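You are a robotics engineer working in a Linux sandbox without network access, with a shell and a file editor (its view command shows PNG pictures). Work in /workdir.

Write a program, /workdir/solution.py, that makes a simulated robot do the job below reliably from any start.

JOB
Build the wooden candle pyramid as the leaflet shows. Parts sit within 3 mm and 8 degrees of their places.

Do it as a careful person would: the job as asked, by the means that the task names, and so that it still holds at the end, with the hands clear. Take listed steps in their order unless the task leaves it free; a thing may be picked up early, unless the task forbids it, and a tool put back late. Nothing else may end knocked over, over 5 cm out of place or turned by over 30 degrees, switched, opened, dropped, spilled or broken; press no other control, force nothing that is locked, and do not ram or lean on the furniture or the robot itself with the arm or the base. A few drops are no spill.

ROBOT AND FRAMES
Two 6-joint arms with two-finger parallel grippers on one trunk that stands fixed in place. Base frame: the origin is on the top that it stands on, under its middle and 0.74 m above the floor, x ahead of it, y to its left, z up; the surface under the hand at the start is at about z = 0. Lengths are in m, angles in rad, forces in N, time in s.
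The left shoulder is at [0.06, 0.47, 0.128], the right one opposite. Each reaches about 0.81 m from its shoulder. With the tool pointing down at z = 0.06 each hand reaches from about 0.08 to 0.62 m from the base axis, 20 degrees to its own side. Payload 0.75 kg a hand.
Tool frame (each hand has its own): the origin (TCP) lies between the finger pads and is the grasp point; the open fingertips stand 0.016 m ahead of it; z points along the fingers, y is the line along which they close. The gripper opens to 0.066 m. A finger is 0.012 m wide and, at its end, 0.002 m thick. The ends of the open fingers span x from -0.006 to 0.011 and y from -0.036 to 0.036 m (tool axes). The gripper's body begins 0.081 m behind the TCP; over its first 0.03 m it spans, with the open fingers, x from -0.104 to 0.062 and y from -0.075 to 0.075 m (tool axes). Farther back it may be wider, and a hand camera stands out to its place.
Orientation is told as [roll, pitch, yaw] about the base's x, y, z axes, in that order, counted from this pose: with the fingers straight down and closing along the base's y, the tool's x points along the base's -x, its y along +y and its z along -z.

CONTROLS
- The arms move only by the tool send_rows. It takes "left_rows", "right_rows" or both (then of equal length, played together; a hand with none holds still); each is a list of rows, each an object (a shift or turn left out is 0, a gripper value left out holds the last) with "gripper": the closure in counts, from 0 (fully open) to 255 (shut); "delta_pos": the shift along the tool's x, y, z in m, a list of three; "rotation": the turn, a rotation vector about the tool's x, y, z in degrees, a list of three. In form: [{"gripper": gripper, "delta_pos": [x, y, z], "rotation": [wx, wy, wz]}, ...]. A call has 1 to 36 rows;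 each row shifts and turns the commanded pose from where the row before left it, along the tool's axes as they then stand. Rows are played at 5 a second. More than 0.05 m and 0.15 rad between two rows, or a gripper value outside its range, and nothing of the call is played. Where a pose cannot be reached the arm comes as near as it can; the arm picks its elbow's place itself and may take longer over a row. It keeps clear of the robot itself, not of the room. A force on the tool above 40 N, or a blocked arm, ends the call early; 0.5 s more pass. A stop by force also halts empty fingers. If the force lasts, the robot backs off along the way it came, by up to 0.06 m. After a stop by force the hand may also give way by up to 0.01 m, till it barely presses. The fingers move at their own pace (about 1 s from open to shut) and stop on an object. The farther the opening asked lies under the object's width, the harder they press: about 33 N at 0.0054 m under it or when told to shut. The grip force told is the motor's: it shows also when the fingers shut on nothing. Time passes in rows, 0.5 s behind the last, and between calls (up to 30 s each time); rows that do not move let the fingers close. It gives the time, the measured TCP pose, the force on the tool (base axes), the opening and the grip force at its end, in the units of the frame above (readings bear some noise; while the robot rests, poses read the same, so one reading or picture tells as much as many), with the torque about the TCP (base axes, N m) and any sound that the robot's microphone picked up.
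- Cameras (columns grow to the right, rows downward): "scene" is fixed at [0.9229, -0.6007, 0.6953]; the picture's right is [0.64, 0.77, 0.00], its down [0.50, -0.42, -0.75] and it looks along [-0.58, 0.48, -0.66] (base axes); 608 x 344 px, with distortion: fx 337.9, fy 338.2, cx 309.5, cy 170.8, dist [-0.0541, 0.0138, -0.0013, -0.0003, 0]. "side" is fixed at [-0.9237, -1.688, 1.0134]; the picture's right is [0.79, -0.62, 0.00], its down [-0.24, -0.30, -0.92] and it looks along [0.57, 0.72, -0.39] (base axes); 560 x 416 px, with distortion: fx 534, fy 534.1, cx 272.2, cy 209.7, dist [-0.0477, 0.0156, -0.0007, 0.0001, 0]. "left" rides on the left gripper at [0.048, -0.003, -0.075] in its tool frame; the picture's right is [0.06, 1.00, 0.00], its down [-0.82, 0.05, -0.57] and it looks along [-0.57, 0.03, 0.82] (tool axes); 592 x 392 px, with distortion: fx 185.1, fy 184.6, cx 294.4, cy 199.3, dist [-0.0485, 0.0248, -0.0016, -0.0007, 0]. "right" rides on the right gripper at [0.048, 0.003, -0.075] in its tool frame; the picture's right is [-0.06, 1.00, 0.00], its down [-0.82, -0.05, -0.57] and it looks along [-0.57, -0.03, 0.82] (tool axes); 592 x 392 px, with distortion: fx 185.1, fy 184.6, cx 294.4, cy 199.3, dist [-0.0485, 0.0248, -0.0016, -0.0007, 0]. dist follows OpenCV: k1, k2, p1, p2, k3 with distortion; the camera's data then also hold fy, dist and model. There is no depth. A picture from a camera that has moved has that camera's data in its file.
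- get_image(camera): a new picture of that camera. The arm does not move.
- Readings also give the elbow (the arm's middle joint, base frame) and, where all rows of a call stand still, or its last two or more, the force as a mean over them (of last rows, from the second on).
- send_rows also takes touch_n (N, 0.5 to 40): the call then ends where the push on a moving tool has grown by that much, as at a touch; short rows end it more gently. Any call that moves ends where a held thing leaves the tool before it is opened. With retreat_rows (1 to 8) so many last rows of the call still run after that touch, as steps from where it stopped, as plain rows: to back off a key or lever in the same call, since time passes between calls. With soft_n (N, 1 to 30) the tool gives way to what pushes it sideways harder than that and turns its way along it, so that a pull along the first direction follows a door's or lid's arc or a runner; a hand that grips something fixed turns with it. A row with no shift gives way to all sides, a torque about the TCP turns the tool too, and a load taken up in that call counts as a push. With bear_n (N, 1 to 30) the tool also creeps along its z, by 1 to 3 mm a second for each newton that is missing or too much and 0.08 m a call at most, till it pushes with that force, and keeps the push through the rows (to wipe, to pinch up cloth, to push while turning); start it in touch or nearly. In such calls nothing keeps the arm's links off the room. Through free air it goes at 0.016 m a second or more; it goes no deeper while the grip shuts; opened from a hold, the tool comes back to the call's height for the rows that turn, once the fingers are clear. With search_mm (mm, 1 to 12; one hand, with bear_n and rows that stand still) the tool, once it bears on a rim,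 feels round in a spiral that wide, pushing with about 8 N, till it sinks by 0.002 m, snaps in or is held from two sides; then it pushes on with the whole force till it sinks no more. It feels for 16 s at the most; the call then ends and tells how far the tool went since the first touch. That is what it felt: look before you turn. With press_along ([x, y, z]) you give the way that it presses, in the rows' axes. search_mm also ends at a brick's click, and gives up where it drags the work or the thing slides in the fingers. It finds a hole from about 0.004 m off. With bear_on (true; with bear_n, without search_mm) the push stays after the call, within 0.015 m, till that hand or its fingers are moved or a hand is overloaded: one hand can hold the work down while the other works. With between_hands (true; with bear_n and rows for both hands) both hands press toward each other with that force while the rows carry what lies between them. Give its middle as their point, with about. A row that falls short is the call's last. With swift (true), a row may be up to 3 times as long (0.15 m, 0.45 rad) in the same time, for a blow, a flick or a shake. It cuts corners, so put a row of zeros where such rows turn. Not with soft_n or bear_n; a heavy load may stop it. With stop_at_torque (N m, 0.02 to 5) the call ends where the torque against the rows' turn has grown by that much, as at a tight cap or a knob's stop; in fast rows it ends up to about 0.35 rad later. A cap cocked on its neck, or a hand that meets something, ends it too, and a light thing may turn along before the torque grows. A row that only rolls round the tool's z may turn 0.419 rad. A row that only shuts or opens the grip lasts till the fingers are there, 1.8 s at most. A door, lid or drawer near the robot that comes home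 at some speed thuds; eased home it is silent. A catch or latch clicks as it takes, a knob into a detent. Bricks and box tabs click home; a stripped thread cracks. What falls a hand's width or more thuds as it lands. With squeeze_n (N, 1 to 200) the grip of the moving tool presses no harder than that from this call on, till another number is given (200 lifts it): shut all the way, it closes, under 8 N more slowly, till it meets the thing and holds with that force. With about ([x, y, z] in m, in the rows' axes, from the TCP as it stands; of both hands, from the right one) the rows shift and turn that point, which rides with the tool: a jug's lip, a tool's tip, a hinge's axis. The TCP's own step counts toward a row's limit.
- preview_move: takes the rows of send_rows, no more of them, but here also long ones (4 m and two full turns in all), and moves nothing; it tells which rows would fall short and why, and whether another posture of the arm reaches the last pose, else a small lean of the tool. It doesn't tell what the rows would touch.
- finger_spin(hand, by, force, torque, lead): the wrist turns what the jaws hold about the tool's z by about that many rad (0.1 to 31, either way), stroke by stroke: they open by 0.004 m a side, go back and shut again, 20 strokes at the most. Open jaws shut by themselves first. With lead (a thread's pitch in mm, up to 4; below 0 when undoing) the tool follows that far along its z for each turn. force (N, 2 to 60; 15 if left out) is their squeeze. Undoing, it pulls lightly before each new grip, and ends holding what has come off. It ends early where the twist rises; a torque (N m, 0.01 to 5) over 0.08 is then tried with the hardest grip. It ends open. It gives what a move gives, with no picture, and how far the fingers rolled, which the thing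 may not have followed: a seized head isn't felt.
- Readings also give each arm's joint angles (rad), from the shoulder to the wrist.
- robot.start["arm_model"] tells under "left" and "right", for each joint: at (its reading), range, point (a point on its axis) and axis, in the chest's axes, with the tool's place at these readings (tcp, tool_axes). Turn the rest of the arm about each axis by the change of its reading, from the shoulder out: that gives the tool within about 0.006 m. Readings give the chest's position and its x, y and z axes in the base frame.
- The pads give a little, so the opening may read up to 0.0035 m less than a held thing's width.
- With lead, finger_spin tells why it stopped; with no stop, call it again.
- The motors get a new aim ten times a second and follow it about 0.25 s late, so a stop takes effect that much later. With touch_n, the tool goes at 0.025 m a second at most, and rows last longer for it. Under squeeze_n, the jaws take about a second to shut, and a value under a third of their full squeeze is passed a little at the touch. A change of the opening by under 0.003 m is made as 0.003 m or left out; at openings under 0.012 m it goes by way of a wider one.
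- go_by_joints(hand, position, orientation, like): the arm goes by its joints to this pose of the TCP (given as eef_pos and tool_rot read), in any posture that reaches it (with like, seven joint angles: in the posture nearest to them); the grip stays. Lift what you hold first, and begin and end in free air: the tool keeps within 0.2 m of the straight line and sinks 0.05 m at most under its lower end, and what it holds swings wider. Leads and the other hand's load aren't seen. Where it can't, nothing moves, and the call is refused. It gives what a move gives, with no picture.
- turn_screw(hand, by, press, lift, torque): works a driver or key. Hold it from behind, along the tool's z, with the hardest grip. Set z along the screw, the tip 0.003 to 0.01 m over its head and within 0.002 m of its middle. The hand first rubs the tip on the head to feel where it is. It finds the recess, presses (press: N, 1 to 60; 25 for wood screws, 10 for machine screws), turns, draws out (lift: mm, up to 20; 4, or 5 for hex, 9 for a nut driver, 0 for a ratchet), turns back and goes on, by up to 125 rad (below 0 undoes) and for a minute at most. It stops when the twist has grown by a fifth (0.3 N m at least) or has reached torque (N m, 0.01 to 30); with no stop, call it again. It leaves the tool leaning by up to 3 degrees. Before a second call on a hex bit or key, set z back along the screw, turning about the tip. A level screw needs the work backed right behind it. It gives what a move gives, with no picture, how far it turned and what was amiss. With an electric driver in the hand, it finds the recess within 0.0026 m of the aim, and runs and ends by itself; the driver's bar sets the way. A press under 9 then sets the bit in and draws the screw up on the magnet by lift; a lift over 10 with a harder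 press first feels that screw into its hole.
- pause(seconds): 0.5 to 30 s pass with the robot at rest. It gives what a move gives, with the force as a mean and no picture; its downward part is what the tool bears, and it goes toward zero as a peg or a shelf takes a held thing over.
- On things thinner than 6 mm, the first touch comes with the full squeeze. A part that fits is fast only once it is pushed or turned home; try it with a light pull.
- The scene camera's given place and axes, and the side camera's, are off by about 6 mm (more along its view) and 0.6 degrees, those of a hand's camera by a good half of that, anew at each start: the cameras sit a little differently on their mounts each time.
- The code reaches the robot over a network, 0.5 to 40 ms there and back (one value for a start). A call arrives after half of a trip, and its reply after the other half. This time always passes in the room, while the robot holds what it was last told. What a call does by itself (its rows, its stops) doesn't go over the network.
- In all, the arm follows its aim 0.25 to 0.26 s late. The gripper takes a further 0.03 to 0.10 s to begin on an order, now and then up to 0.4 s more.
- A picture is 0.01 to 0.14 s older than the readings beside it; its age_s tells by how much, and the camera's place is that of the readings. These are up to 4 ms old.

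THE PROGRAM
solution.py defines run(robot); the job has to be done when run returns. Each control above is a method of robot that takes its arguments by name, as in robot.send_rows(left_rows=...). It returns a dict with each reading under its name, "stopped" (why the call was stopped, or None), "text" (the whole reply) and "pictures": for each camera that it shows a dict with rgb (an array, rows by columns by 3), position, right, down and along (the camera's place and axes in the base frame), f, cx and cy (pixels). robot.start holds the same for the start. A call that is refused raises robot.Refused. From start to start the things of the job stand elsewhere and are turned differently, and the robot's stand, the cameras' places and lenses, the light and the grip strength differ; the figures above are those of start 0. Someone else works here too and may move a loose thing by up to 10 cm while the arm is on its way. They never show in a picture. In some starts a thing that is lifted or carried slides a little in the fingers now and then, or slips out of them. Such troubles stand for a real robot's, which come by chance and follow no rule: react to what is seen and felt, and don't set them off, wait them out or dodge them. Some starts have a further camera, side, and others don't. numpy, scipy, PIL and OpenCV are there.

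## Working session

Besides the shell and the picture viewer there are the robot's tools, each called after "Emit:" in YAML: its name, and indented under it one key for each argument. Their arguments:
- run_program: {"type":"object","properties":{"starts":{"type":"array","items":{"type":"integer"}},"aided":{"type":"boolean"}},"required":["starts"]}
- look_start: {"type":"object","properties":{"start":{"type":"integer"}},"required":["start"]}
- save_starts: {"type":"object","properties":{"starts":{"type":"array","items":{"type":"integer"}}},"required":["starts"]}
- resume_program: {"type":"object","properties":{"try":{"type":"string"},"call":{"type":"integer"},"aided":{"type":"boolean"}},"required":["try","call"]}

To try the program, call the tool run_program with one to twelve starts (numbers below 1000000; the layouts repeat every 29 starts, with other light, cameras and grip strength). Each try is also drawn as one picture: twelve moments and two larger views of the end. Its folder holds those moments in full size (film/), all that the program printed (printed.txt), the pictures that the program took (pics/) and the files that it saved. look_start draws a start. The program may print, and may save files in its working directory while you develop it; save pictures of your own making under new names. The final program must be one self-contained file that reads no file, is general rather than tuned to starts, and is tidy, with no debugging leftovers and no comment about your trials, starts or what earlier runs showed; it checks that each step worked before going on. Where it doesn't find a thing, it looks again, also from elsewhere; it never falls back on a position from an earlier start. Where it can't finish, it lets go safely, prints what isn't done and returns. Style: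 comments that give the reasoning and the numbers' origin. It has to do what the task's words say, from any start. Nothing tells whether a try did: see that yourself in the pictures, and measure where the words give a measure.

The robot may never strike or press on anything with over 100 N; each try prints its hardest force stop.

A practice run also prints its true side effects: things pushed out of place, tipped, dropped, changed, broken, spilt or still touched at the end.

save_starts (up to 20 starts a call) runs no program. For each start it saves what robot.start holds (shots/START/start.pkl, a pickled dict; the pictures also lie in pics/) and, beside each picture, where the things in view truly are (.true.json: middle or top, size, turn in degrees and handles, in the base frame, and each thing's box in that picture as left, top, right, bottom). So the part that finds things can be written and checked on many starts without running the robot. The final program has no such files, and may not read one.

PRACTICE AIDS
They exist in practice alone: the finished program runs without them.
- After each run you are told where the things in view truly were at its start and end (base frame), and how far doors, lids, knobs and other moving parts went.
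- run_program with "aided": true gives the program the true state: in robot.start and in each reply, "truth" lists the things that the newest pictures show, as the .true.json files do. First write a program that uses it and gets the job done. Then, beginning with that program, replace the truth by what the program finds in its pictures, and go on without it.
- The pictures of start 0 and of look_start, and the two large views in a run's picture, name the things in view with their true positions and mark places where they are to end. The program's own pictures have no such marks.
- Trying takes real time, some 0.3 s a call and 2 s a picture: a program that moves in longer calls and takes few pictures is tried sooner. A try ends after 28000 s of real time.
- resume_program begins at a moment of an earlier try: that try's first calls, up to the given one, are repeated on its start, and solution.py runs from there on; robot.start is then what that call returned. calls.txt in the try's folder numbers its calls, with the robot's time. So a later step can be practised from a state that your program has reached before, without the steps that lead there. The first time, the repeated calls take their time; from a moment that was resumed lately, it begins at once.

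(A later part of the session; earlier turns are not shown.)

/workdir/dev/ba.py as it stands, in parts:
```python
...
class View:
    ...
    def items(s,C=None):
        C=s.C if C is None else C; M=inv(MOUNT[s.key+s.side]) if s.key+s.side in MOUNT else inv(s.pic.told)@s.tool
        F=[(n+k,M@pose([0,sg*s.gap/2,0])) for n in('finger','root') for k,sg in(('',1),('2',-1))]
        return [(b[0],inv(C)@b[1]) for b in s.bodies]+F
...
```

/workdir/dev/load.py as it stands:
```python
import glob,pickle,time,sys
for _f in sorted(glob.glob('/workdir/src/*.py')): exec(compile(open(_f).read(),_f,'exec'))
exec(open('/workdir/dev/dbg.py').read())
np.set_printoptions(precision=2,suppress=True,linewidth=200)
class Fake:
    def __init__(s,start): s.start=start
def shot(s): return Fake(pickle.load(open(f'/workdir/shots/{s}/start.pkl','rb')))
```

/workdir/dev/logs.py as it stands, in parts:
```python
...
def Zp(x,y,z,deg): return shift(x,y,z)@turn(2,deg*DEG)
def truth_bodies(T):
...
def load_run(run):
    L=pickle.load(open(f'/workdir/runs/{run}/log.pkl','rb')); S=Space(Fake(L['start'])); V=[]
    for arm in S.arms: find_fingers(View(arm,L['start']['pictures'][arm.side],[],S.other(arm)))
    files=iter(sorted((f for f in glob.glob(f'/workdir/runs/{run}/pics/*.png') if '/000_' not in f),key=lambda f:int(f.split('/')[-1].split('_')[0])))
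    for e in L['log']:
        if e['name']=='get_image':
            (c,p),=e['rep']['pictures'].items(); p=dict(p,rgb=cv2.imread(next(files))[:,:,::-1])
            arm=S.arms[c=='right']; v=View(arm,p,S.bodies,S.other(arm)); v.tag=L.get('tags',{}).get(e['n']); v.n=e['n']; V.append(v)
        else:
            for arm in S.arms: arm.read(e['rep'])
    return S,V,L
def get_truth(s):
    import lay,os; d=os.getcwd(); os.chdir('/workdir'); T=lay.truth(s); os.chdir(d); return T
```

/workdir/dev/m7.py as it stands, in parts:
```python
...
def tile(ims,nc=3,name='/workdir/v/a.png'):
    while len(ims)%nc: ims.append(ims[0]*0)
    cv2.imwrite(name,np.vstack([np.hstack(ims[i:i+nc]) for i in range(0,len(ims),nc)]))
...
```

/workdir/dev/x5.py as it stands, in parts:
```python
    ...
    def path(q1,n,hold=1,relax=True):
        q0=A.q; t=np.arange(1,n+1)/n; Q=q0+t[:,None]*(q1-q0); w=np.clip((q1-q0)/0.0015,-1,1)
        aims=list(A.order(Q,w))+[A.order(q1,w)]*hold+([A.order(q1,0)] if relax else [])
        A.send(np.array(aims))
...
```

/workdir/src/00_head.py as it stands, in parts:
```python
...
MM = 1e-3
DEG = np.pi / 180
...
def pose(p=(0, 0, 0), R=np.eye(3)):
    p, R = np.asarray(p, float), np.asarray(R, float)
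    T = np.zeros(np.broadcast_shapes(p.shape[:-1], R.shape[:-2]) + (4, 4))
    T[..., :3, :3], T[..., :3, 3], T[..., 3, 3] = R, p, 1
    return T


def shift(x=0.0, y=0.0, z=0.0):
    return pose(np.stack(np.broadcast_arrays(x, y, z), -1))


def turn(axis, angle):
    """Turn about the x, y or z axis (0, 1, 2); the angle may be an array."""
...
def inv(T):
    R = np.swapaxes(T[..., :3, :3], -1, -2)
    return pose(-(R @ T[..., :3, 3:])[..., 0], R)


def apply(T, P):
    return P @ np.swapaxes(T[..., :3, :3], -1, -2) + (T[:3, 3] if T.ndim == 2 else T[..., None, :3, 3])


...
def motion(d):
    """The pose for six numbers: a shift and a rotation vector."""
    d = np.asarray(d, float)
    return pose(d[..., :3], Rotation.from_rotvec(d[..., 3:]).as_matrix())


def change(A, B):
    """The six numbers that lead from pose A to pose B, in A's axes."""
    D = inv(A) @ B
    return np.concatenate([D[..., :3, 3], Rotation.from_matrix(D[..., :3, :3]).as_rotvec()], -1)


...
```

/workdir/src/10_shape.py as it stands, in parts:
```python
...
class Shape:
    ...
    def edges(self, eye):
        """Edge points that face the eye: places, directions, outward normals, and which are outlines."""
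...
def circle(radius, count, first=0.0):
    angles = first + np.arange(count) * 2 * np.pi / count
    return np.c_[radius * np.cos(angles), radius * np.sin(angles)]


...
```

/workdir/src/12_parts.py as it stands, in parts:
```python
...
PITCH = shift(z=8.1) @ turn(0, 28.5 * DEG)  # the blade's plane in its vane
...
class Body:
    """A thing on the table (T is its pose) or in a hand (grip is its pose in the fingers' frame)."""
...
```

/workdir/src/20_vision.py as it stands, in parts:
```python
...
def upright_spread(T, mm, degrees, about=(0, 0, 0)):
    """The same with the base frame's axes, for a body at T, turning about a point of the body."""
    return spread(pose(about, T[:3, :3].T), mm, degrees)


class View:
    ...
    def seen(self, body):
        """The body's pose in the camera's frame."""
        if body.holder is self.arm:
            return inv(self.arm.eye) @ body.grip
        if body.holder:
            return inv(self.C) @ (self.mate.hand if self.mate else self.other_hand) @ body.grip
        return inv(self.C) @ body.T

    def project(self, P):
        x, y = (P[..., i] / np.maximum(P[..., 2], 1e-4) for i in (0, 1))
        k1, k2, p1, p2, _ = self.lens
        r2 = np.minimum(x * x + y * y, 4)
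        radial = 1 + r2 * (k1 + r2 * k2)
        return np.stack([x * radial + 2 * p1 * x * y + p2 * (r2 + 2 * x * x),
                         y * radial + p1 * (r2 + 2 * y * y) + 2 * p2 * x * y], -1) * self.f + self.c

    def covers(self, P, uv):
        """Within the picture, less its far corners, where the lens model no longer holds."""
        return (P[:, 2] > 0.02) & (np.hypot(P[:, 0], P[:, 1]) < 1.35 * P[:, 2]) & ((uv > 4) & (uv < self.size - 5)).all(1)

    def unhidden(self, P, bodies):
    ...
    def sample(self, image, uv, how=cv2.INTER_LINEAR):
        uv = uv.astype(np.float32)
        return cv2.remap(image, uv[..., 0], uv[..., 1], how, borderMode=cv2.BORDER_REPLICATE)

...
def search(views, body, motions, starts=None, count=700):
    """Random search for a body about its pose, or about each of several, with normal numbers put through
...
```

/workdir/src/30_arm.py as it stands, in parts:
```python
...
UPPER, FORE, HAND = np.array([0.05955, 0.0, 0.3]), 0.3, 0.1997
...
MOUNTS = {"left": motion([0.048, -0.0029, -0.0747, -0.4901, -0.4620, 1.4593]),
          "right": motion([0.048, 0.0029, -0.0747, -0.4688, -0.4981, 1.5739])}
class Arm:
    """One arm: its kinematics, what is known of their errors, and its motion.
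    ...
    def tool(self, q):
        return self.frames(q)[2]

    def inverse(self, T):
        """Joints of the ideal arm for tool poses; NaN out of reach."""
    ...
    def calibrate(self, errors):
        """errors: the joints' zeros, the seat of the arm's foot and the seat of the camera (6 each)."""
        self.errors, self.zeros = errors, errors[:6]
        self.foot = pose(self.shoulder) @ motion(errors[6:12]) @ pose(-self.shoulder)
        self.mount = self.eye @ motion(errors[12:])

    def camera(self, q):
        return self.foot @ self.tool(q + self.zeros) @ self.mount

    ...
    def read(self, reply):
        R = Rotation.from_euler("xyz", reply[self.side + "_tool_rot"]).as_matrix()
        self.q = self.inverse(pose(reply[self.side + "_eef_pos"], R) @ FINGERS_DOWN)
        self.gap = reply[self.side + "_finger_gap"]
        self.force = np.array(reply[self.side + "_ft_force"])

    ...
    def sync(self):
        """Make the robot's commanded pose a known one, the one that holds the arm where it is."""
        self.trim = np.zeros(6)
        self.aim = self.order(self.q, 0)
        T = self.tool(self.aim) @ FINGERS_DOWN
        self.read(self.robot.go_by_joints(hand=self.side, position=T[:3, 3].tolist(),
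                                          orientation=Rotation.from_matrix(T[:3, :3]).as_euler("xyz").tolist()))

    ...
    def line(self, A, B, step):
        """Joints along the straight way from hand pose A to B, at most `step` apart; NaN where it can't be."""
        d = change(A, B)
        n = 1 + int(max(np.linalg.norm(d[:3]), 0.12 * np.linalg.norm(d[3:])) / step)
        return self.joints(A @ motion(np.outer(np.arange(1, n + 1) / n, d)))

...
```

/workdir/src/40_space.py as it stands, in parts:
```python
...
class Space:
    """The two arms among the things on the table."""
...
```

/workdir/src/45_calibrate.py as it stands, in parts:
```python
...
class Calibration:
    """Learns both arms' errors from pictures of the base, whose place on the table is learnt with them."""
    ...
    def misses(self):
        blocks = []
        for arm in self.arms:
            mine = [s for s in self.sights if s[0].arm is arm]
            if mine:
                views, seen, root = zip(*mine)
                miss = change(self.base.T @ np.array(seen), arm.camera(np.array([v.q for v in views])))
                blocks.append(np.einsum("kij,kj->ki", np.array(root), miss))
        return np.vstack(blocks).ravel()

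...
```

View /workdir/v/a.png

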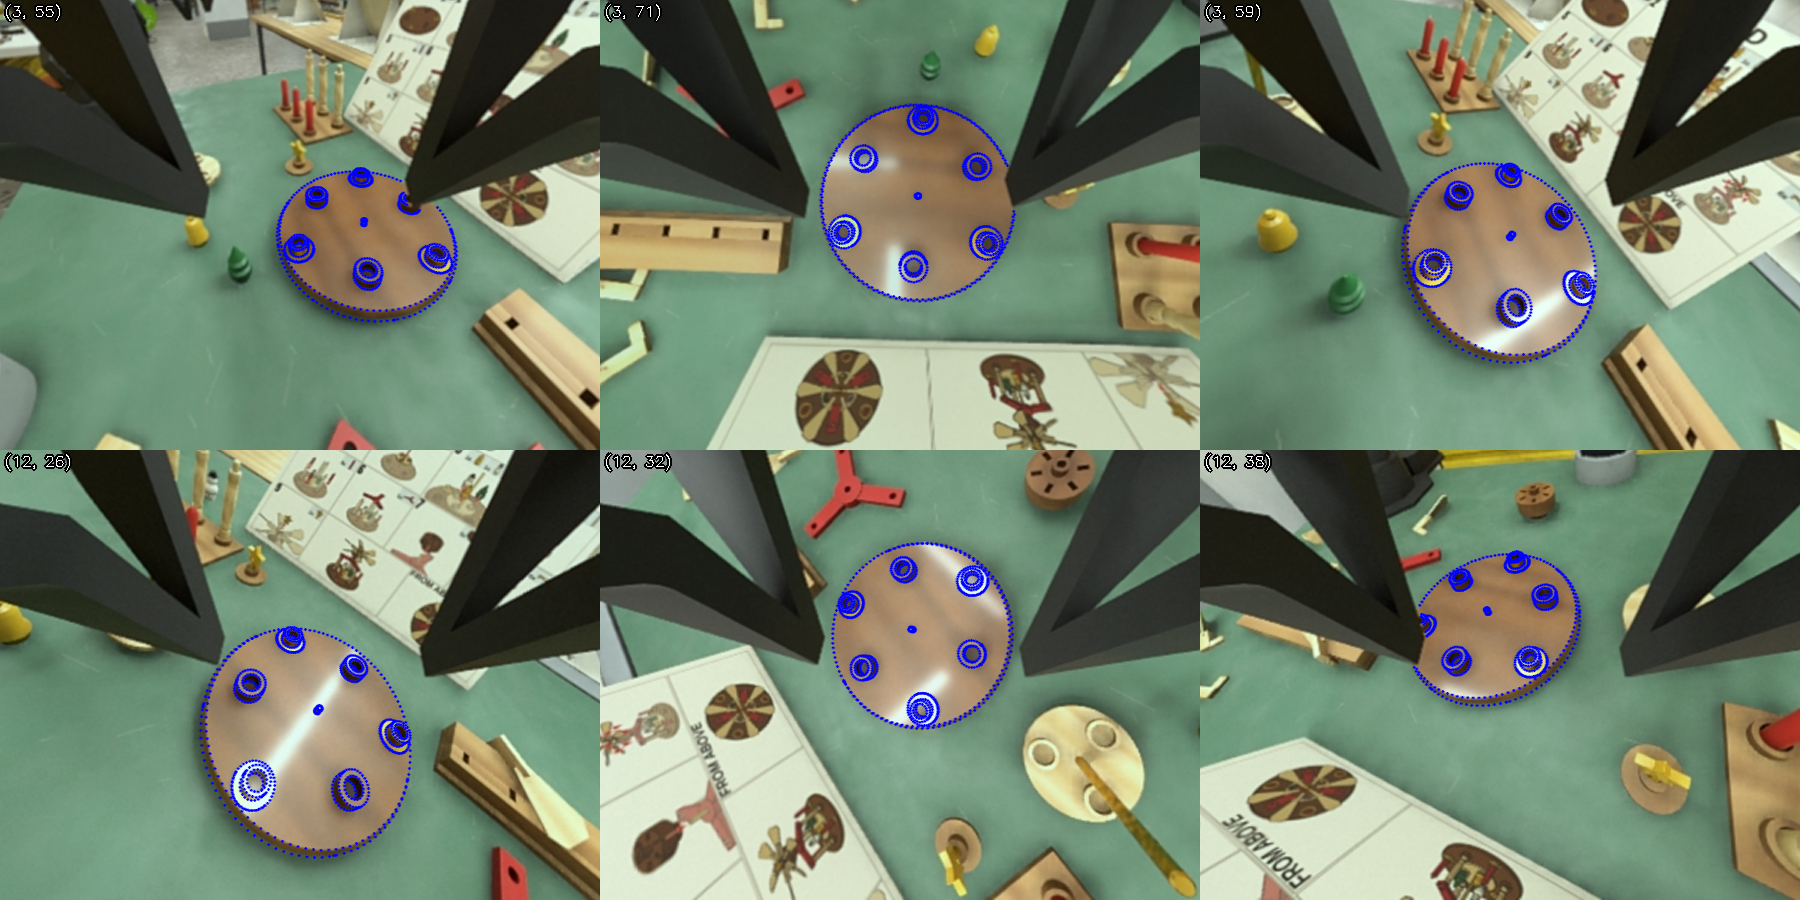

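```bash
cd /workdir && cat > /tmp/c3.py <<'E'
exec(open('/workdir/dev/logs.py').read())
from scipy.optimize import least_squares
import os
if not os.path.exists('/tmp/sights.pkl'):
  D={}
  for s in (1,2,3,4,5,6,7,12):
    S,V,L=load_run(f'011_start{s}'); B=truth_bodies(get_truth(s)); base=[b for b in B if b.kind=='base'][0]; T0=base.T
    cal=Calibration(S.arms,base)
    for v in [v for v in V if v.tag=='cal']+[v for v in V if v.tag!='cal']: cal.add(v)
    for a in S.arms:
        prev={v.n:u.q for u,v in zip(V,V[1:])}
        D[s,a.side]=(a.eye,T0,[(v.q,seen,W,np.sign(v.q-prev.get(v.n,v.q))) for v,seen,W in cal.sights if v.arm is a])
  pickle.dump(D,open('/tmp/sights.pkl','wb'))
D=pickle.load(open('/tmp/sights.pkl','rb'))
A={sd:Arm(shot(0),sd) for sd in('left','right')}
def chain(a,q):
    F=[pose(a.shoulder)@turn(2,q[:,0])]; F.append(F[-1]@turn(1,q[:,1])); F.append(F[-1]@pose(UPPER)@turn(1,q[:,2])); F.append(F[-1]@shift(z=FORE)@turn(2,q[:,3])); F.append(F[-1]@turn(1,q[:,4])); F.append(F[-1]@turn(2,q[:,5])); return F
def grav(a,q):
    F=chain(a,q); o=[f[:,:3,3] for f in F]; ax=[f[:,:3,k] for f,k in zip(F,(2,1,1,2,1,2))]; g=np.array([0,0,-9.81])
    m=[(0.8,(o[1]+o[2])/2,1),(0.75,(o[2]+o[3])/2,2),(0.9,o[3]+F[5][:,:3,2]*0.09-F[5][:,:3,0]*0.005,5)]
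    return np.stack([sum(mm*(np.cross(c-o[j],g)*ax[j]).sum(1) for mm,c,top in m if top>=j) for j in range(6)],1)
np.set_printoptions(precision=0)
for terms in ([],['grav'],['gain'],['dir'],['gsign'],['sin'],['len'],['twist']):
  out=[]
  for (s,sd),(eye,T0,S) in D.items():
    a=A[sd]; q,seen,W,dr=map(np.array,zip(*S)); tau=grav(a,q)
    def f(x):
        k=18; dq=x[:6]+0*q; pr=list(x[:18]/np.r_[[.06]*6,[.006]*6,[.003]*6]); ln=np.zeros(6); tw=np.zeros(6)
        for t in terms:
            y=x[k:k+6]
            if t=='grav': dq=dq+y*tau
            if t=='gain': dq=dq+y*(q-q.mean(0))
            if t=='dir': dq=dq+y*dr
            if t=='gsign': dq=dq+y*np.tanh(tau/0.05)
            if t=='sin': dq=dq+y*np.sin(q)+x[k+6:k+12]*np.cos(q)
            if t=='len': ln=y*.3
            if t=='twist': tw=y
            k+=6
        pr+=list(x[18:]/0.02); Q=q+dq
        T=pose(a.shoulder)@motion(x[6:12])@turn(2,Q[:,0])@turn(0,tw[0])@turn(1,Q[:,1])@pose(UPPER+ln[:3])@turn(0,tw[1])@turn(2,tw[2])@turn(1,Q[:,2])@shift(ln[3],ln[4],FORE+ln[5])@turn(0,tw[3])@turn(2,Q[:,3])@turn(0,tw[4])@turn(1,Q[:,4])@turn(0,tw[5])@turn(2,Q[:,5])@shift(z=HAND)@eye@motion(x[12:18])
        return np.r_[np.einsum('kij,kj->ki',W,change(T0@seen,T)).ravel(),pr]
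    r=least_squares(f,np.zeros(18+6*len(terms)+6*('sin' in terms)),x_scale=0.01); out.append(np.sqrt((r.fun[:6*len(q)]**2).mean())*100)
    if s==12 and sd=='left': x12=r.x*1e3
  print(terms,np.array(out),'\n    ',x12)
E
python3 /tmp/c3.py
```

```text
[] [ 32.  23.  36.  29.  29.  37.  40.  29.  22.  27.  25.  41.  30.  32. 129.  29.] 
     [-35.  16. -29. 116.  88. -85.  12.  -4.  -6.   4.   0.  -0.   1.   1.  -2.   4.  -2.  -2.]
['grav'] [ 29.  22.  33.  28.  28.  37.  38.  29.  21.  25.  24.  39.  28.  29. 123.  28.] 
     [-36.  30.  22. 116.  84. -86.  12.  -4.  -4.   4.  -1.  -0.   1.   1.  -1.   3.  -3.  -2.   0.  -2. -13.   4.  12. -10.]
['gain'] [29. 22. 33. 26. 27. 36. 36. 28. 21. 24. 23. 38. 29. 31. 98. 27.] 
     [-34.  34. -46. 115.  86. -85.  10.  -0.  -2.   5.  -1.  -0.  -0.   2.  -2.   3.  -2.  -2.  -5.  13.  24.   2.  20.  -4.]
['dir'] [ 31.  22.  32.  28.  22.  34.  35.  29.  21.  25.  24.  40.  29.  31. 125.  26.] 
     [-34.  18. -30. 117.  87. -84.  11.  -4.  -5.   3.   3.  -0.   0.   1.  -2.   2.  -2.  -2.  -0.  -2.  -2.   0.  -1.  -3.]
['gsign'] [ 29.  22.  36.  28.  26.  36.  39.  28.  22.  24.  24.  41.  30.  31. 109.  29.] 
     [-31.  11. -22. 116. 117. -81.  11.  -6.  -8.   5.   2.  -0.   0.   2.  -4.   4.  -2.  -2.  -0.   1.  -2.  -1. -32. -11.]
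['sin'] [26. 20. 31. 24. 23. 33. 32. 28. 20. 23. 23. 38. 26. 29. 85. 26.] 
     [-11.  18. -20.  96.  94. -90.  13.  -2.  -3.   5.   0.  -0.  -0.   1.  -1.   4.  -2.  -1.  21.   7.  -3.  -5.  -8.  -6. -17.  -1. -16.  21. -16.   4.]
['len'] [ 28.  22.  30.  29.  27.  36.  37.  28.  21.  25.  24.  37.  29.  30. 111.  29.] 
     [-31.  11. -19. 123.  85. -82.  13.  -2.  -8.   0.   6.  -0.   0.   1.  -1.   2.  -2.  -1.   4. -10.   5.  -7. -10.   5.]
['twist'] [29. 21. 29. 29. 25. 34. 37. 27. 20. 25. 24. 40. 29. 30. 98. 26.] 
     [-46.  16. -18. 141.  75. -79.  11.  -4.  -1.   1.   6.  -0.   0.   0.  -0.   3.  -1.  -1.  -8.  -5.   7. -13.   1.   8.]
```

```bash
cd /workdir && cat > /tmp/c4.py <<'E'
src=open('/tmp/c3.py').read(); exec(src[:src.index('for terms in')])
eye,T0,S=D[12,'left']; a=A['left']; q,seen,W,dr=map(np.array,zip(*S))
np.set_printoptions(precision=1)
def model(x,q): return pose(a.shoulder)@motion(x[6:12])@pose(-a.shoulder)@a.tool(q+x[:6])@eye@motion(x[12:18])
f=lambda x:np.r_[np.einsum('kij,kj->ki',W,change(T0@seen,model(x,q))).ravel(),x/np.r_[[.06]*6,[.006]*6,[.003]*6]]
r=least_squares(f,np.zeros(18),x_scale=0.01); x=r.x
E=change(T0@seen@inv(eye),model(x,q)@inv(eye))*1e3
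# true joint offsets per view given foot, mount
Tt=inv(pose(a.shoulder)@motion(x[6:12])@pose(-a.shoulder))@T0@seen@inv(eye@motion(x[12:]))
for i in range(len(q)): print((q[i]*100).round(0),E[i],(a.inverse(Tt[i])-q[i])*1e3,dr[i].astype(int))
L=pickle.load(open('/workdir/runs/011_start12/log.pkl','rb'))
for e in L['log'][18:38:2]:
    a.read(e['rep']); print((a.q-np.array(e['rep']['left_joint angles'])[[0,1,3,4,5,6]]*[-1,1,1,-1,1,-1])*1e3)
E
python3 /tmp/c4.py
```

```text
[-131.   23.  136.   30.  120.  -57.] [ 0.3 -1.9  0.2 -8.1 -1.  -6.3] [-28.3  10.3 -23.8 107.1  81.9 -69.8] [-1  1 -1  1  1 -1]
[-111.    0.  173.   -4.   81.  -92.] [ 0.1 -1.6  0.  -6.8 -3.7 -3.9] [-28.6  11.  -19.9 103.6  79.9 -67.8] [ 1 -1  1 -1 -1 -1]
[-132.   52.   94.   20.  136. -184.] [ 2.4  1.6  0.6 -0.1 -4.8 -2.5] [-28.7  17.8 -37.6 110.1  91.  -73.7] [-1  1 -1  1  1 -1]
[-132.   82.   43.   29.  189.  -32.] [-1.1 -1.3 -0.1 -7.4 -4.7  4.2] [-31.4  -1.    0.9 105.1  76.4 -94.7] [-1  1 -1  1  1  1]
[-112.   46.   93.   17.  161.   69.] [ 0.9 -2.1  0.8 -2.9 -1.5 -2.1] [-32.6  29.7 -55.9 115.2 103.1 -76.9] [ 1 -1  1 -1 -1  1]
[-126.   78.   41.   43.  181.  129.] [-0.8  1.   1.  -4.9  4.9  2.2] [-33.8  10.8 -24.4 109.7  90.8 -87.9] [-1  1 -1  1  1  1]
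[-102.   33.  119.   -7.  123.  148.] [ 1.2 -1.   0.4 -3.9 -4.5 -0.6] [-39.2  24.3 -44.8 121.4 100.6 -89.1] [ 1 -1  1 -1 -1  1]
[-66.  30. 136. -58. 127. 114.] [ 1.7  1.5 -0.6 10.1 -6.9 12.8] [ -45.    11.8  -26.5  129.2   80.2 -110.1] [ 1 -1  1 -1  1 -1]
[-73.  76.  50. -31. 162. 215.] [  3.4   0.7  -0.1   0.7 -13.2  21.3] [ -44.3  -20.7   39.8  130.3   48.4 -107.8] [-1  1 -1  1  1  1]
[-113.   -4.  166.   -0.  114.   -0.] [-1.6  0.  -1.1 -0.6  3.3 -2.8] [-34.9  10.5 -16.7 116.2  78.  -82.7] [-1  1 -1 -1 -1  1]
[ 0.4  0.2 -0.9  0.5  0.3 -0.2]
[ 0.7 -0.6  1.1 -0.5 -2.  -0.7]
[-0.3  0.6  1.   1.5  0.5 -2.8]
[ 1.5 -1.5  1.4 -0.5 -0.5 -1. ]
[ 0.3 -1.9  3.3  0.7 -3.8 -1.5]
[-0.9 -0.8  1.8 -0.7 -1.3 -0.3]
[ 1.2 -0.3 -0.5  0.3  0.4 -0.1]
[ 0.2  1.4 -2.4  1.8  2.1 -1.5]
[-0.2  1.6 -0.8 -2.2  1.1  0.2]
[ 0.9 -0.8  3.4 -0.9 -0.6 -0.1]
```

```bash
cd /workdir && cat >> /tmp/c4.py <<'E'
print('---')
import itertools
def trial(name,mod,n,s=0.05):
    f=lambda x:np.r_[np.einsum('kij,kj->ki',W,change(T0@seen,mod(x))).ravel(),x/s]
    r=least_squares(f,np.zeros(n),x_scale=0.01); print(name,np.sqrt((r.fun[:60]**2).mean()).round(2),(r.x*1e3).round(0))
trial('wide',lambda x:model(x,q),18)
def m2(x):
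    T=model(x,q)@inv(eye); R=motion(np.r_[0,0,0,x[18:]])[:3,:3]; return pose(T[:,:3,3],R@T[:,:3,:3])@eye
trial('worldrot',m2,21)
def m3(x):
    T=a.tool(q); d=(change(T,a.tool(q+1e-4*x[:6]))*1e4); return pose(a.shoulder)@motion(x[6:12])@pose(-a.shoulder)@T@motion(d)@eye@motion(x[12:18])
trial('linear',m3,18)
for j in range(6):
  trial(f'scale by q{j}',lambda x:model(x,q+np.outer(q[:,j]-q[:,j].mean(),x[:6])*x[18]*10),19)
for j in range(6):
  trial(f'lin q{j}',lambda x:model(x,q+np.outer(q[:,j]-q[:,j].mean(),x[18:])),24)
E
python3 /tmp/c4.py | sed -n '/---/,$p'
```

```text
---
wide 1.26 [-21.   4. -30. 115.  92. -45.  16.  -4.  -7.  15.   0. -21.  -1.   2.  -3.   5.  20. -41.]
worldrot 1.09 [-23.  15. -23. 130.  79. -34.  15.  -2.  -9.  -3. -11. -23.  -0.   1.  -0.   6.  15. -31.   1.  27.  27.]
linear 1.46 [-88.  46. -43. 121.  95.  10.  15.  -2. -11. -19. -11.  47.  -4.   4.  -6.   5.  57. -88.]
scale by q0 0.94 [  -9.   -5.  -35.  123.   91.   48.   13.   -4.  -10.   24.   17.  -31.   -5.    3.   -5.    4.   75. -113.  -23.]
scale by q1 1.26 [-21.   4. -30. 115.  93. -48.  16.  -4.  -8.  16.   0. -21.  -1.   2.  -3.   5.  19. -40.   1.]
scale by q2 1.26 [-21.   4. -30. 115.  92. -45.  16.  -4.  -7.  15.   0. -21.  -1.   2.  -3.   5.  20. -41.  -0.]
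scale by q3 1.07 [-65.  -9. -29. 121.  94.  25.  16.  -4.  -9.  21.  10.  21.  -4.   2.  -2.   4.  62. -99.  12.]
scale by q4 1.26 [-21.   4. -30. 115.  92. -46.  16.  -4.  -7.  15.   0. -20.  -1.   2.  -3.   5.  20. -41.   0.]
scale by q5 0.99 [ -3.  14. -34. 118.  87.   8.  13.  -3.  -4.  12.   3. -35.  -3.   1.  -3.   8.  49. -84.  -3.]
lin q0 0.78 [-20. -28. -37. 128.  96. -44.  12.  -5. -13.  37.  26. -20.  -1.   3.  -5.   4.  21. -39.   0.  -6.   5. -24. -15. -42.]
lin q1 0.88 [-23.  -2. -21. 115.  80. -48.  18.  -1.   1.  26.   7. -23.  -2.   0.   0.   4.  25. -41.   0.  33. -64.  -5.  49.  -8.]
lin q2 0.85 [-23.  -0. -24. 114.  79. -49.  18.  -0.   4.  27.   6. -23.  -2.  -0.   1.   5.  25. -42.   1. -23.  45.   2. -32.   6.]
lin q3 0.91 [-20. -17. -28. 119.  97. -44.  15.  -6. -11.  24.   8. -20.  -0.   2.  -2.   6.  19. -41.  -5.  14. -26.   8.  23.  22.]
lin q4 0.84 [-23.  -9. -13. 115.  80. -48.  19.  -3.  -1.  25.   7. -23.  -3.   1.  -1.   5.  26. -41.  -0.  28. -53.  -3.  48.  -5.]
lin q5 0.84 [-22.  -1. -35. 118.  88. -48.  16.  -1.  -3.  28.  10. -22.  -2.   0.  -3.   6.  25. -41.  -0.   4.  -8.  -5.   4.  -3.]
```

```bash
cd /workdir && cat >> /tmp/c4.py <<'E'
print('+++')
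def m4(x):
    Tr=a.tool(q); qt=q.copy()
    for _ in range(6):
        Tt=a.tool(qt); d=change(Tt,a.tool(qt+1e-4*x[:6]))*1e4; qt=a.inverse(Tr@inv(motion(-d)))
    return pose(a.shoulder)@motion(x[6:12])@pose(-a.shoulder)@a.tool(qt)@eye@motion(x[12:18])
try: trial('invlinear',m4,18)
except Exception as e: print(e)
t=np.arange(10.); t[-1]=-1
trial('time',lambda x:model(x,q+np.outer(t-4,x[18:]*.2)),24)
for j in range(6):
  for k in (1,2,3,4):
    f=lambda x:np.r_[np.einsum('kij,kj->ki',W,change(T0@seen,model(x,q+np.outer(x[18]*np.sin(k*q[:,j])+x[19]*np.cos(k*q[:,j]),np.eye(6)[j])))).ravel(),x/np.r_[[.1]*6,[.006]*6,[.003]*6,.05,.05]]
    r=least_squares(f,np.zeros(20),x_scale=0.01); print(j,k,np.sqrt((r.fun[:60]**2).mean()).round(2),end=' | ')
print()
for s in (12,3,1):
  L=pickle.load(open(f'/workdir/runs/011_start{s}/log.pkl','rb'))
  for sd in('left','right'): p=L['start']['pictures'][sd]; print(s,sd,p['f'],p['fy'],p['cx'],p['cy'],p['dist'],p['rgb'].shape)
L=pickle.load(open(f'/workdir/runs/011_start12/log.pkl','rb'))
for e in L['log'][20:38]:
    if e['name']=='get_image':
        p=e['rep']['pictures']['left']; C=pose(p['position'],np.array([p['right'],p['down'],p['along']]).T); print(change(a.tool(a.q)@MOUNTS['left'],C)*1e3,p.get('age_s'))
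    else: a.read(e['rep'])
E
python3 /tmp/c4.py | sed -n '/+++/,$p'
```

```text
+++
invlinear 1.26 [-12.   8. -17. 115.  78.  23.  11.  -4.  -2.   9.  -1. -23.  -2.  -0.   1.   8.  53. -91.]
time 0.9 [-22.  -2. -37. 122.  90. -48.  15.  -1.  -4.  25.  15. -22.  -2.   0.  -1.   3.  24. -42.   0.   4.  -7.  -4.  -0. -13.]
0 1 1.23 | 0 2 1.23 | 0 3 1.23 | 0 4 1.23 | 1 1 1.2 | 1 2 1.2 | 1 3 1.2 | 1 4 1.19 | 2 1 1.16 | 2 2 1.15 | 2 3 1.13 | 2 4 1.12 | 3 1 1.28 | 3 2 1.28 | 3 3 1.29 | 3 4 1.29 | 4 1 1.06 | 4 2 1.08 | 4 3 1.11 | 4 4 1.12 | 5 1 1.18 | 5 2 1.29 | 5 3 1.27 | 5 4 1.26 | 
12 left 185.1 184.6 294.4 199.3 [-0.  0. -0. -0.  0.] (392, 592, 3)
12 right 185.1 184.6 294.4 199.3 [-0.  0. -0. -0.  0.] (392, 592, 3)
3 left 185.1 184.6 294.4 199.3 [-0.  0. -0. -0.  0.] (392, 592, 3)
3 right 185.1 184.6 294.4 199.3 [-0.  0. -0. -0.  0.] (392, 592, 3)
1 left 185.1 184.6 294.4 199.3 [-0.  0. -0. -0.  0.] (392, 592, 3)
1 right 185.1 184.6 294.4 199.3 [-0.  0. -0. -0.  0.] (392, 592, 3)
[ 1.1  0.8  0.2 -0.6 -0.2  0.8] 0.078
[ 0.2  1.5  0.8 -0.2 -2.   0.7] 0.099
[-0.5  0.9  0.8 -0.7 -0.9  1.3] 0.077
[ 1.6  0.6 -0.  -0.3 -1.1  0.3] 0.077
[ 1.5 -0.2 -0.4 -0.4  0.4  0.8] 0.098
[ 0.7 -0.9 -0.4 -0.5  0.8  1.2] 0.076
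[ 0.9 -0.8 -0.7 -1.1  0.3  2. ] 0.097
[ 1.   0.2 -0.8 -0.1  0.5  1.3] 0.085
[ 0.6 -0.9 -1.   0.5 -1.2  1.5] 0.084
```

```bash
cd /workdir && cat > /tmp/c5.py <<'E'
src=open('/tmp/c3.py').read(); exec(src[:src.index('for terms in')])
np.set_printoptions(precision=1)
for key in ((12,'left'),(1,'left'),(4,'right'),(6,'right')):
    eye,T0,S=D[key]; a=A[key[1]]; q,seen,W,dr=map(np.array,zip(*S))
    def model(x,q): return pose(a.shoulder)@motion(x[6:12])@pose(-a.shoulder)@a.tool(q+x[:6])
    def trial(name,mod,n):
        f=lambda x:np.r_[np.einsum('kij,kj->ki',W,change(T0@seen,mod(x)@eye@motion(x[12:18]))).ravel(),x/np.r_[[.1]*6,[.006]*6,[.003]*6,[.05]*(n-18)]]
        r=least_squares(f,np.zeros(n),x_scale=0.01); print(key,name,np.sqrt((r.fun[:6*len(q)]**2).mean()).round(2),(r.x*1e3).round(0)); return r
    trial('std',lambda x:model(x,q),18)
    trial('split',lambda x:pose(model(x,q+x[18:])[:,:3,3],model(x,q)[:,:3,:3]),24)
    if key[0]==12:
        q_,s_,W_=q,seen,W
        for k in range(len(q_)):
            m=np.arange(len(q_))!=k; q,seen,W=q_[m],s_[m],W_[m]; trial(f'drop{k}',lambda x:model(x,q),18)
E
python3 /tmp/c5.py
```

```text
(12, 'left') std 1.29 [-36.  17. -30. 116.  89. -86.  13.  -4.  -6.   4.   0.  -0.   1.   1.  -2.   4.  -2.  -2.]
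(12, 'left') split 1.12 [-22.  17. -16. 119.  72. -75.  12.  -6.  -8.   1.   4.  -0.   1.   1.  -2.   4.  -3.  -2. -18.  -4. -13.   8.  23.   0.]
(12, 'left') drop0 1.33 [-36.  15. -31. 116.  90. -86.  12.  -4.  -7.   4.   1.  -0.   0.   1.  -2.   4.  -2.  -1.]
(12, 'left') drop1 1.31 [-38.  17. -31. 116.  89. -88.  13.  -3.  -5.   6.  -0.  -0.   0.   1.  -2.   3.  -2.  -2.]
(12, 'left') drop2 1.0 [-37.  25. -35. 117.  88. -89.  11.  -3.  -4.   5.  -1.  -0.   2.   1.  -2.   3.  -3.  -2.]
(12, 'left') drop3 1.15 [-31.  12. -18. 117.  81. -81.  11.  -6.  -5.   4.   1.  -0.   0.   2.  -3.   4.  -3.  -2.]
(12, 'left') drop4 1.32 [-32.  15. -28. 116.  87. -82.  11.  -5.  -6.   4.   1.  -0.   1.   1.  -2.   4.  -2.  -2.]
(12, 'left') drop5 1.22 [-33.  16. -22. 117.  80. -85.  10.  -4.  -2.   3.  -0.  -0.   1.   0.  -0.   4.  -2.  -2.]
(12, 'left') drop6 1.35 [-38.  17. -29. 116.  89. -88.  14.  -4.  -6.   4.  -0.  -0.   0.   1.  -2.   3.  -2.  -2.]
(12, 'left') drop7 1.23 [-39.  14. -31. 118.  94. -87.  14.  -5.  -8.   2.   1.  -0.   1.   1.  -2.   3.  -3.  -2.]
(12, 'left') drop8 1.2 [-32.  18. -33. 117.  91. -80.  11.  -5.  -7.   2.   3.  -0.   0.   1.  -3.   3.  -2.  -1.]
(12, 'left') drop9 1.34 [-36.  20. -32. 117.  88. -86.  12.  -4.  -5.   4.   0.  -0.   1.   1.  -2.   3.  -2.  -2.]
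(1, 'left') std 0.32 [ 17.  -8.  -3. -61.  25.  27.   5.   4.   0.  -3.   5.   0.   0.  -0.  -0.   1.  -2.  -1.]
(1, 'left') split 0.32 [ 16.  -8.  -4. -63.  26.  26.   4.   4.   1.  -2.   4.   0.   0.  -0.  -0.   1.  -1.  -1.   0.   1.   2.   4.  -2.   0.]
(4, 'right') std 0.29 [-21.  -4.  -1.  56. -13.  26.  -5.  -1.   2.  -1.   5.  -0.   1.   0.  -1.   1.   0.   0.]
(4, 'right') split 0.29 [-21.  -3.   0.  56. -14.  27.  -5.  -1.   1.  -0.   4.  -0.   0.   0.  -1.   1.   0.   0.  -1.  -2.  -1.   2.  -1.   0.]
(6, 'right') std 0.41 [ 10.   3.  -4. -49.  36.  34.   4.   3.   2.  -2.   3.   0.   0.   1.  -1.   1.   0.   0.]
(6, 'right') split 0.39 [ 11.   3.  -0. -48.  34.  35.   4.   3.   0.  -1.   2.   0.   0.   0.  -1.   1.   0.   0.  -1.  -3.  -4.  -0.  -2.   0.]
```

```bash
cd /workdir && cat > /tmp/c6.py <<'E'
src=open('/tmp/c3.py').read(); exec(src[:src.index('for terms in')])
np.set_printoptions(precision=1)
for key in D:
    eye,T0,S=D[key]; a=A[key[1]]; q,seen,W,dr=map(np.array,zip(*S))
    H=T0@seen@inv(eye); T=a.tool(q); d=(H[:,:3,3]-T[:,:3,3])*1e3; ang=np.linalg.norm(change(T,H)[:,3:],axis=1)/DEG
    print(key,np.linalg.norm(d,axis=1).round(0),ang[:9])
    if key==(12,'left'): print(d.T)
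E
python3 /tmp/c6.py
```

```text
(1, 'left') [ 6.  8.  9.  9. 12. 11.  9. 10.  8. 11.  5.  7.] [3.8 5.  3.7 4.1 4.5 4.5 3.5 4.5 3.6]
(1, 'right') [1. 2. 1. 1. 1. 1. 2. 1. 1. 1. 2.] [1.3 1.4 1.9 1.6 1.  0.8 1.1 1.4 1.6]
(2, 'left') [ 7.  5.  8.  4.  6.  5.  7.  8.  8. 10.  3.  6.] [4.3 3.8 2.5 3.5 4.1 3.5 2.9 3.9 3.5]
(2, 'right') [3. 3. 2. 3. 2. 4. 3. 3. 2. 3. 2.] [3.4 3.2 3.6 3.6 3.  3.3 3.4 3.2 3.3]
(3, 'left') [ 7.  9.  8.  4.  6. 10.  4.  5.  3. 10.  4.  7.] [3.7 3.1 2.9 3.1 2.9 3.4 3.3 2.8 3.4]
(3, 'right') [ 6. 10.  7.  5.  8.  4.  5.  8.  9.  7.  8.] [3.  3.4 3.6 3.5 3.3 3.4 3.3 3.9 2.8]
(4, 'left') [3. 5. 0. 2. 3. 5. 5. 1. 4. 3. 2. 3.] [2.2 1.7 2.3 1.8 1.3 2.4 1.9 2.4 1.1]
(4, 'right') [ 7.  5. 10.  5.  5. 10.  6. 10.  7. 12.  9.  6.] [4.3 4.  5.  4.7 4.  4.4 5.3 4.3 3.6]
(5, 'left') [2. 2. 1. 2. 1. 2. 2. 2. 3. 3. 2.] [1.3 1.3 1.4 1.2 1.3 1.5 1.5 1.3 1.1]
(5, 'right') [3. 7. 5. 3. 7. 5. 5. 4. 5. 5. 3. 4.] [1.7 2.  2.2 2.  2.1 2.3 2.2 2.  2.2]
(6, 'left') [3. 3. 1. 2. 2. 2. 2. 2. 2. 3. 2. 2.] [1.1 1.6 1.  1.1 1.3 1.3 1.5 1.6 1.7]
(6, 'right') [ 9.  8.  9.  5. 12.  8.  6. 10. 10. 11.  7.] [3.3 4.1 4.7 4.  2.4 4.3 3.9 2.7 3.3]
(7, 'left') [ 8.  9.  5.  8.  6. 12.  8.  5. 10. 16. 12.  6.  7.  9.] [2.6 2.4 2.6 2.8 2.8 2.7 3.5 3.6 3. ]
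(7, 'right') [6. 2. 3. 2. 4. 2. 2. 5. 5. 6. 2. 2.] [1.6 1.6 2.1 2.1 1.4 2.2 2.4 1.1 2.5]
(12, 'left') [17. 16. 16. 13. 14. 11. 14. 18. 16. 18.] [6.4 5.6 7.1 9.  8.5 8.9 8.  9.  9.7]
[[ 15.7   9.6  14.    7.6  12.9   4.9   9.9  -0.2   1.3  14.2]
 [  6.    5.    6.5  10.6   6.3   9.6   5.    4.4   5.9   8.3]
 [ -0.3 -11.5  -2.4   1.   -0.1   2.   -9.  -17.1 -14.9  -7.7]]
(12, 'right') [2. 2. 1. 2. 1. 1. 2. 2. 3. 4. 1. 2.] [1.2 1.2 1.5 0.7 1.4 1.  1.1 1.2 1.5]
```

```bash
cd /workdir && cat > /tmp/c7.py <<'E'
exec(open('/workdir/dev/logs.py').read())
for s in (1,5):
  L=pickle.load(open(f'/workdir/runs/011_start{s}/log.pkl','rb')); S=Space(Fake(L['start'])); R={'left':[],'right':[]}
  for e in L['log']:
    if e['name']=='get_image':
        (c,p),=e['rep']['pictures'].items(); a=S.arms[c=='right']; a.read(last); C=pose(p['position'],np.array([p['right'],p['down'],p['along']]).T)
        qj=np.array(last[c+'_joint angles'])[[0,1,3,4,5,6]]*([-1,1,1,-1,1,-1] if c=='left' else 1)
        R[c].append(np.r_[change(a.tool(a.q)@MOUNTS[c],C),change(a.tool(qj)@MOUNTS[c],C),a.tool(qj)[:3,3]-last[c+'_eef_pos']]*1e3)
    else: last=e['rep']
  for c in R: print(s,c,np.std(R[c],0),np.mean(R[c],0)[-3:])
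print(last['left_joint angles'],last['left_tool_rot'],last['left_eef_pos'])
E
python3 /tmp/c7.py
```

```text
1 left [0.75 0.44 0.42 0.86 0.83 0.57 0.81 0.56 0.43 1.13 0.93 0.62 0.16 0.19 0.39] [0.01 0.09 0.03]
1 right [0.28 0.48 0.34 0.8  0.67 0.83 0.3  0.41 0.44 1.09 1.1  0.73 0.29 0.25 0.32] [-0.08 -0.02  0.12]
5 left [0.4  0.57 0.49 0.73 0.67 0.51 0.41 0.52 0.43 0.65 0.74 0.74 0.28 0.22 0.21] [-0.12  0.1  -0.06]
5 right [0.34 0.31 0.27 0.7  0.57 0.45 0.48 0.36 0.33 1.13 0.85 0.76 0.18 0.36 0.34] [ 0.11 -0.13 -0.  ]
[0.529, -0.422, 0.0, 1.979, -0.003, 1.541, 0.005] [0.004, -0.043, -0.522] [0.2677, 0.3496, 0.2307]
```

```bash
cd /workdir && cat >> dev/logs.py <<'E'
def calibrated(s,run='011'):
    S,V,L=load_run(f'{run}_start{s}'); err,eyes,Tb,T0=pickle.load(open(f'/workdir/dev/cal{s}.pkl','rb'))
    for a,e,y in zip(S.arms,err,eyes): a.eye=y; a.calibrate(e)
    B=truth_bodies(get_truth(s)); D=Tb@inv(T0)
    for b in B: b.T=D@b.T
    for v in V: v.C=v.expected=v.arm.camera(v.q)
    return S,V,B,D
E
cat > /tmp/d1.py <<'E'
exec(open('/workdir/dev/logs.py').read())
C={}
def add(k,v,B,P,T):
    P=apply(inv(v.C)@T,P); uv=v.project(P); m=v.covers(P,uv)&(P[:,2]<0.45); P,uv=P[m],uv[m]
    if len(P)<3: return
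    m=v.unhidden(P,B)
    if m.sum()>2: C.setdefault(k,[]).append(v.sample(v.image,uv[m][None])[0])
rng=np.random.default_rng(0)
for s in (1,2,3,4,5,6,7,12):
    S,V,B,D=calibrated(s)
    for b in B:
        near=sorted(V,key=lambda v:np.linalg.norm(v.C[:3,3]-b.T[:3,3]))[:12]
        if b.kind not in('base',): search(near[:6],b,upright_spread(b.T,[2,2,.5],[.01,.01,1]))
        for v in near:
            P=b.shape.skin[rng.choice(len(b.shape.skin),60)]; e=v.edges([b],B)[0][1]
            if len(e)>5:
                P=P[cKDTree(e).query(v.project(apply(v.seen(b),P)))[0]>2]; add(b.kind,v,B,P,b.T)
    for t in get_truth(s):
        if t['name']=='wooden vane' and t['tilt']==0:
            b=Body('vane',D@Zp(*t['centre'],t['yaw'])@shift(-0.04))
            for v in V:
                add('vane',v,B,apply(PITCH,np.c_[rng.uniform(50,78,10),rng.uniform(-9,9,10),np.full(10,1.5)])*MM,b.T)
                add('rail',v,B+[b],np.c_[rng.uniform(10,30,10),rng.uniform(-240,-70,10),np.full(10,0)]*MM,b.T)
    for v in V:
        add('table',v,B,np.c_[rng.uniform(0.1,.5,20),rng.uniform(-.6,.6,20),np.zeros(20)],np.eye(4))
        add('leaflet',v,B,np.c_[rng.uniform(0.62,.64,10),rng.uniform(0,.15,10),rng.uniform(.1,.15,10)],np.eye(4))
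ims=[]
for k,c in C.items():
    c=np.vstack(c); l=np.log(c+12); f=np.c_[l[:,0]-l[:,1],l[:,1]-l[:,2],l.mean(1)]
    print(f'{k:10s}',len(c),np.percentile(f,[10,30,50,70,90],axis=0).T.round(2).tolist())
    im=np.zeros((260,300,3),np.uint8)+30
    for x in (60,): cv2.line(im,(x+30,0),(x+30,260),(90,90,90)); cv2.line(im,(0,220),(300,220),(90,90,90))
    for p,col in list(zip(f,c))[:3000]: cv2.circle(im,(int(90+p[0]*150),int(220-p[1]*150)),1,tuple(map(float,col[::-1])),-1)
    cv2.putText(im,k,(5,15),0,.5,(255,255,255)); ims.append(im)
tile(ims,5); pickle.dump(C,open('/tmp/colours.pkl','wb'))
E
python3 /tmp/d1.py
```

```text
bell       211 [[0.06, 0.1, 0.12, 0.14, 0.16], [0.76, 0.99, 1.1, 1.18, 1.25], [4.41, 4.52, 4.59, 4.74, 4.94]]
tree       333 [[-0.68, -0.62, -0.58, -0.53, -0.44], [0.34, 0.42, 0.47, 0.52, 0.56], [4.01, 4.16, 4.29, 4.41, 4.57]]
snowman    71 [[-0.09, -0.08, -0.07, -0.06, -0.04], [0.11, 0.14, 0.16, 0.18, 0.2], [4.98, 5.08, 5.17, 5.24, 5.38]]
base       1481 [[0.1, 0.15, 0.17, 0.21, 0.25], [0.17, 0.22, 0.26, 0.3, 0.35], [4.76, 4.86, 4.93, 5.01, 5.11]]
turntable  303 [[-0.09, -0.04, -0.0, 0.04, 0.1], [0.22, 0.28, 0.3, 0.34, 0.67], [4.88, 5.25, 5.3, 5.34, 5.4]]
candle     965 [[0.83, 0.95, 0.99, 1.02, 1.07], [0.24, 0.29, 0.31, 0.34, 0.4], [3.85, 4.06, 4.16, 4.23, 4.42]]
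yoke       226 [[0.33, 0.53, 0.62, 0.72, 0.8], [0.06, 0.08, 0.09, 0.11, 0.17], [4.71, 4.81, 4.87, 4.96, 5.08]]
hub        117 [[0.04, 0.11, 0.16, 0.2, 0.25], [0.2, 0.25, 0.3, 0.37, 0.46], [4.21, 4.51, 4.82, 4.9, 5.01]]
pillar     721 [[0.06, 0.09, 0.12, 0.14, 0.18], [0.41, 0.46, 0.48, 0.52, 0.57], [4.55, 4.69, 4.76, 4.82, 4.93]]
rack       264 [[0.08, 0.1, 0.12, 0.13, 0.17], [0.27, 0.3, 0.33, 0.35, 0.4], [4.89, 4.98, 5.04, 5.11, 5.17]]
table      945 [[-0.3, -0.28, -0.27, -0.25, 0.0], [0.16, 0.18, 0.19, 0.2, 0.28], [4.76, 4.9, 4.95, 4.99, 5.08]]
leaflet    489 [[-0.1, -0.08, -0.07, -0.06, 0.04], [0.09, 0.11, 0.12, 0.13, 0.23], [4.98, 5.31, 5.39, 5.42, 5.45]]
vane       822 [[-0.11, -0.09, -0.07, -0.05, 0.0], [0.16, 0.24, 0.27, 0.3, 0.34], [5.17, 5.29, 5.32, 5.36, 5.4]]
rail       396 [[-0.07, 0.02, 0.08, 0.11, 0.14], [0.23, 0.28, 0.37, 0.39, 0.41], [5.04, 5.15, 5.19, 5.22, 5.29]]
```

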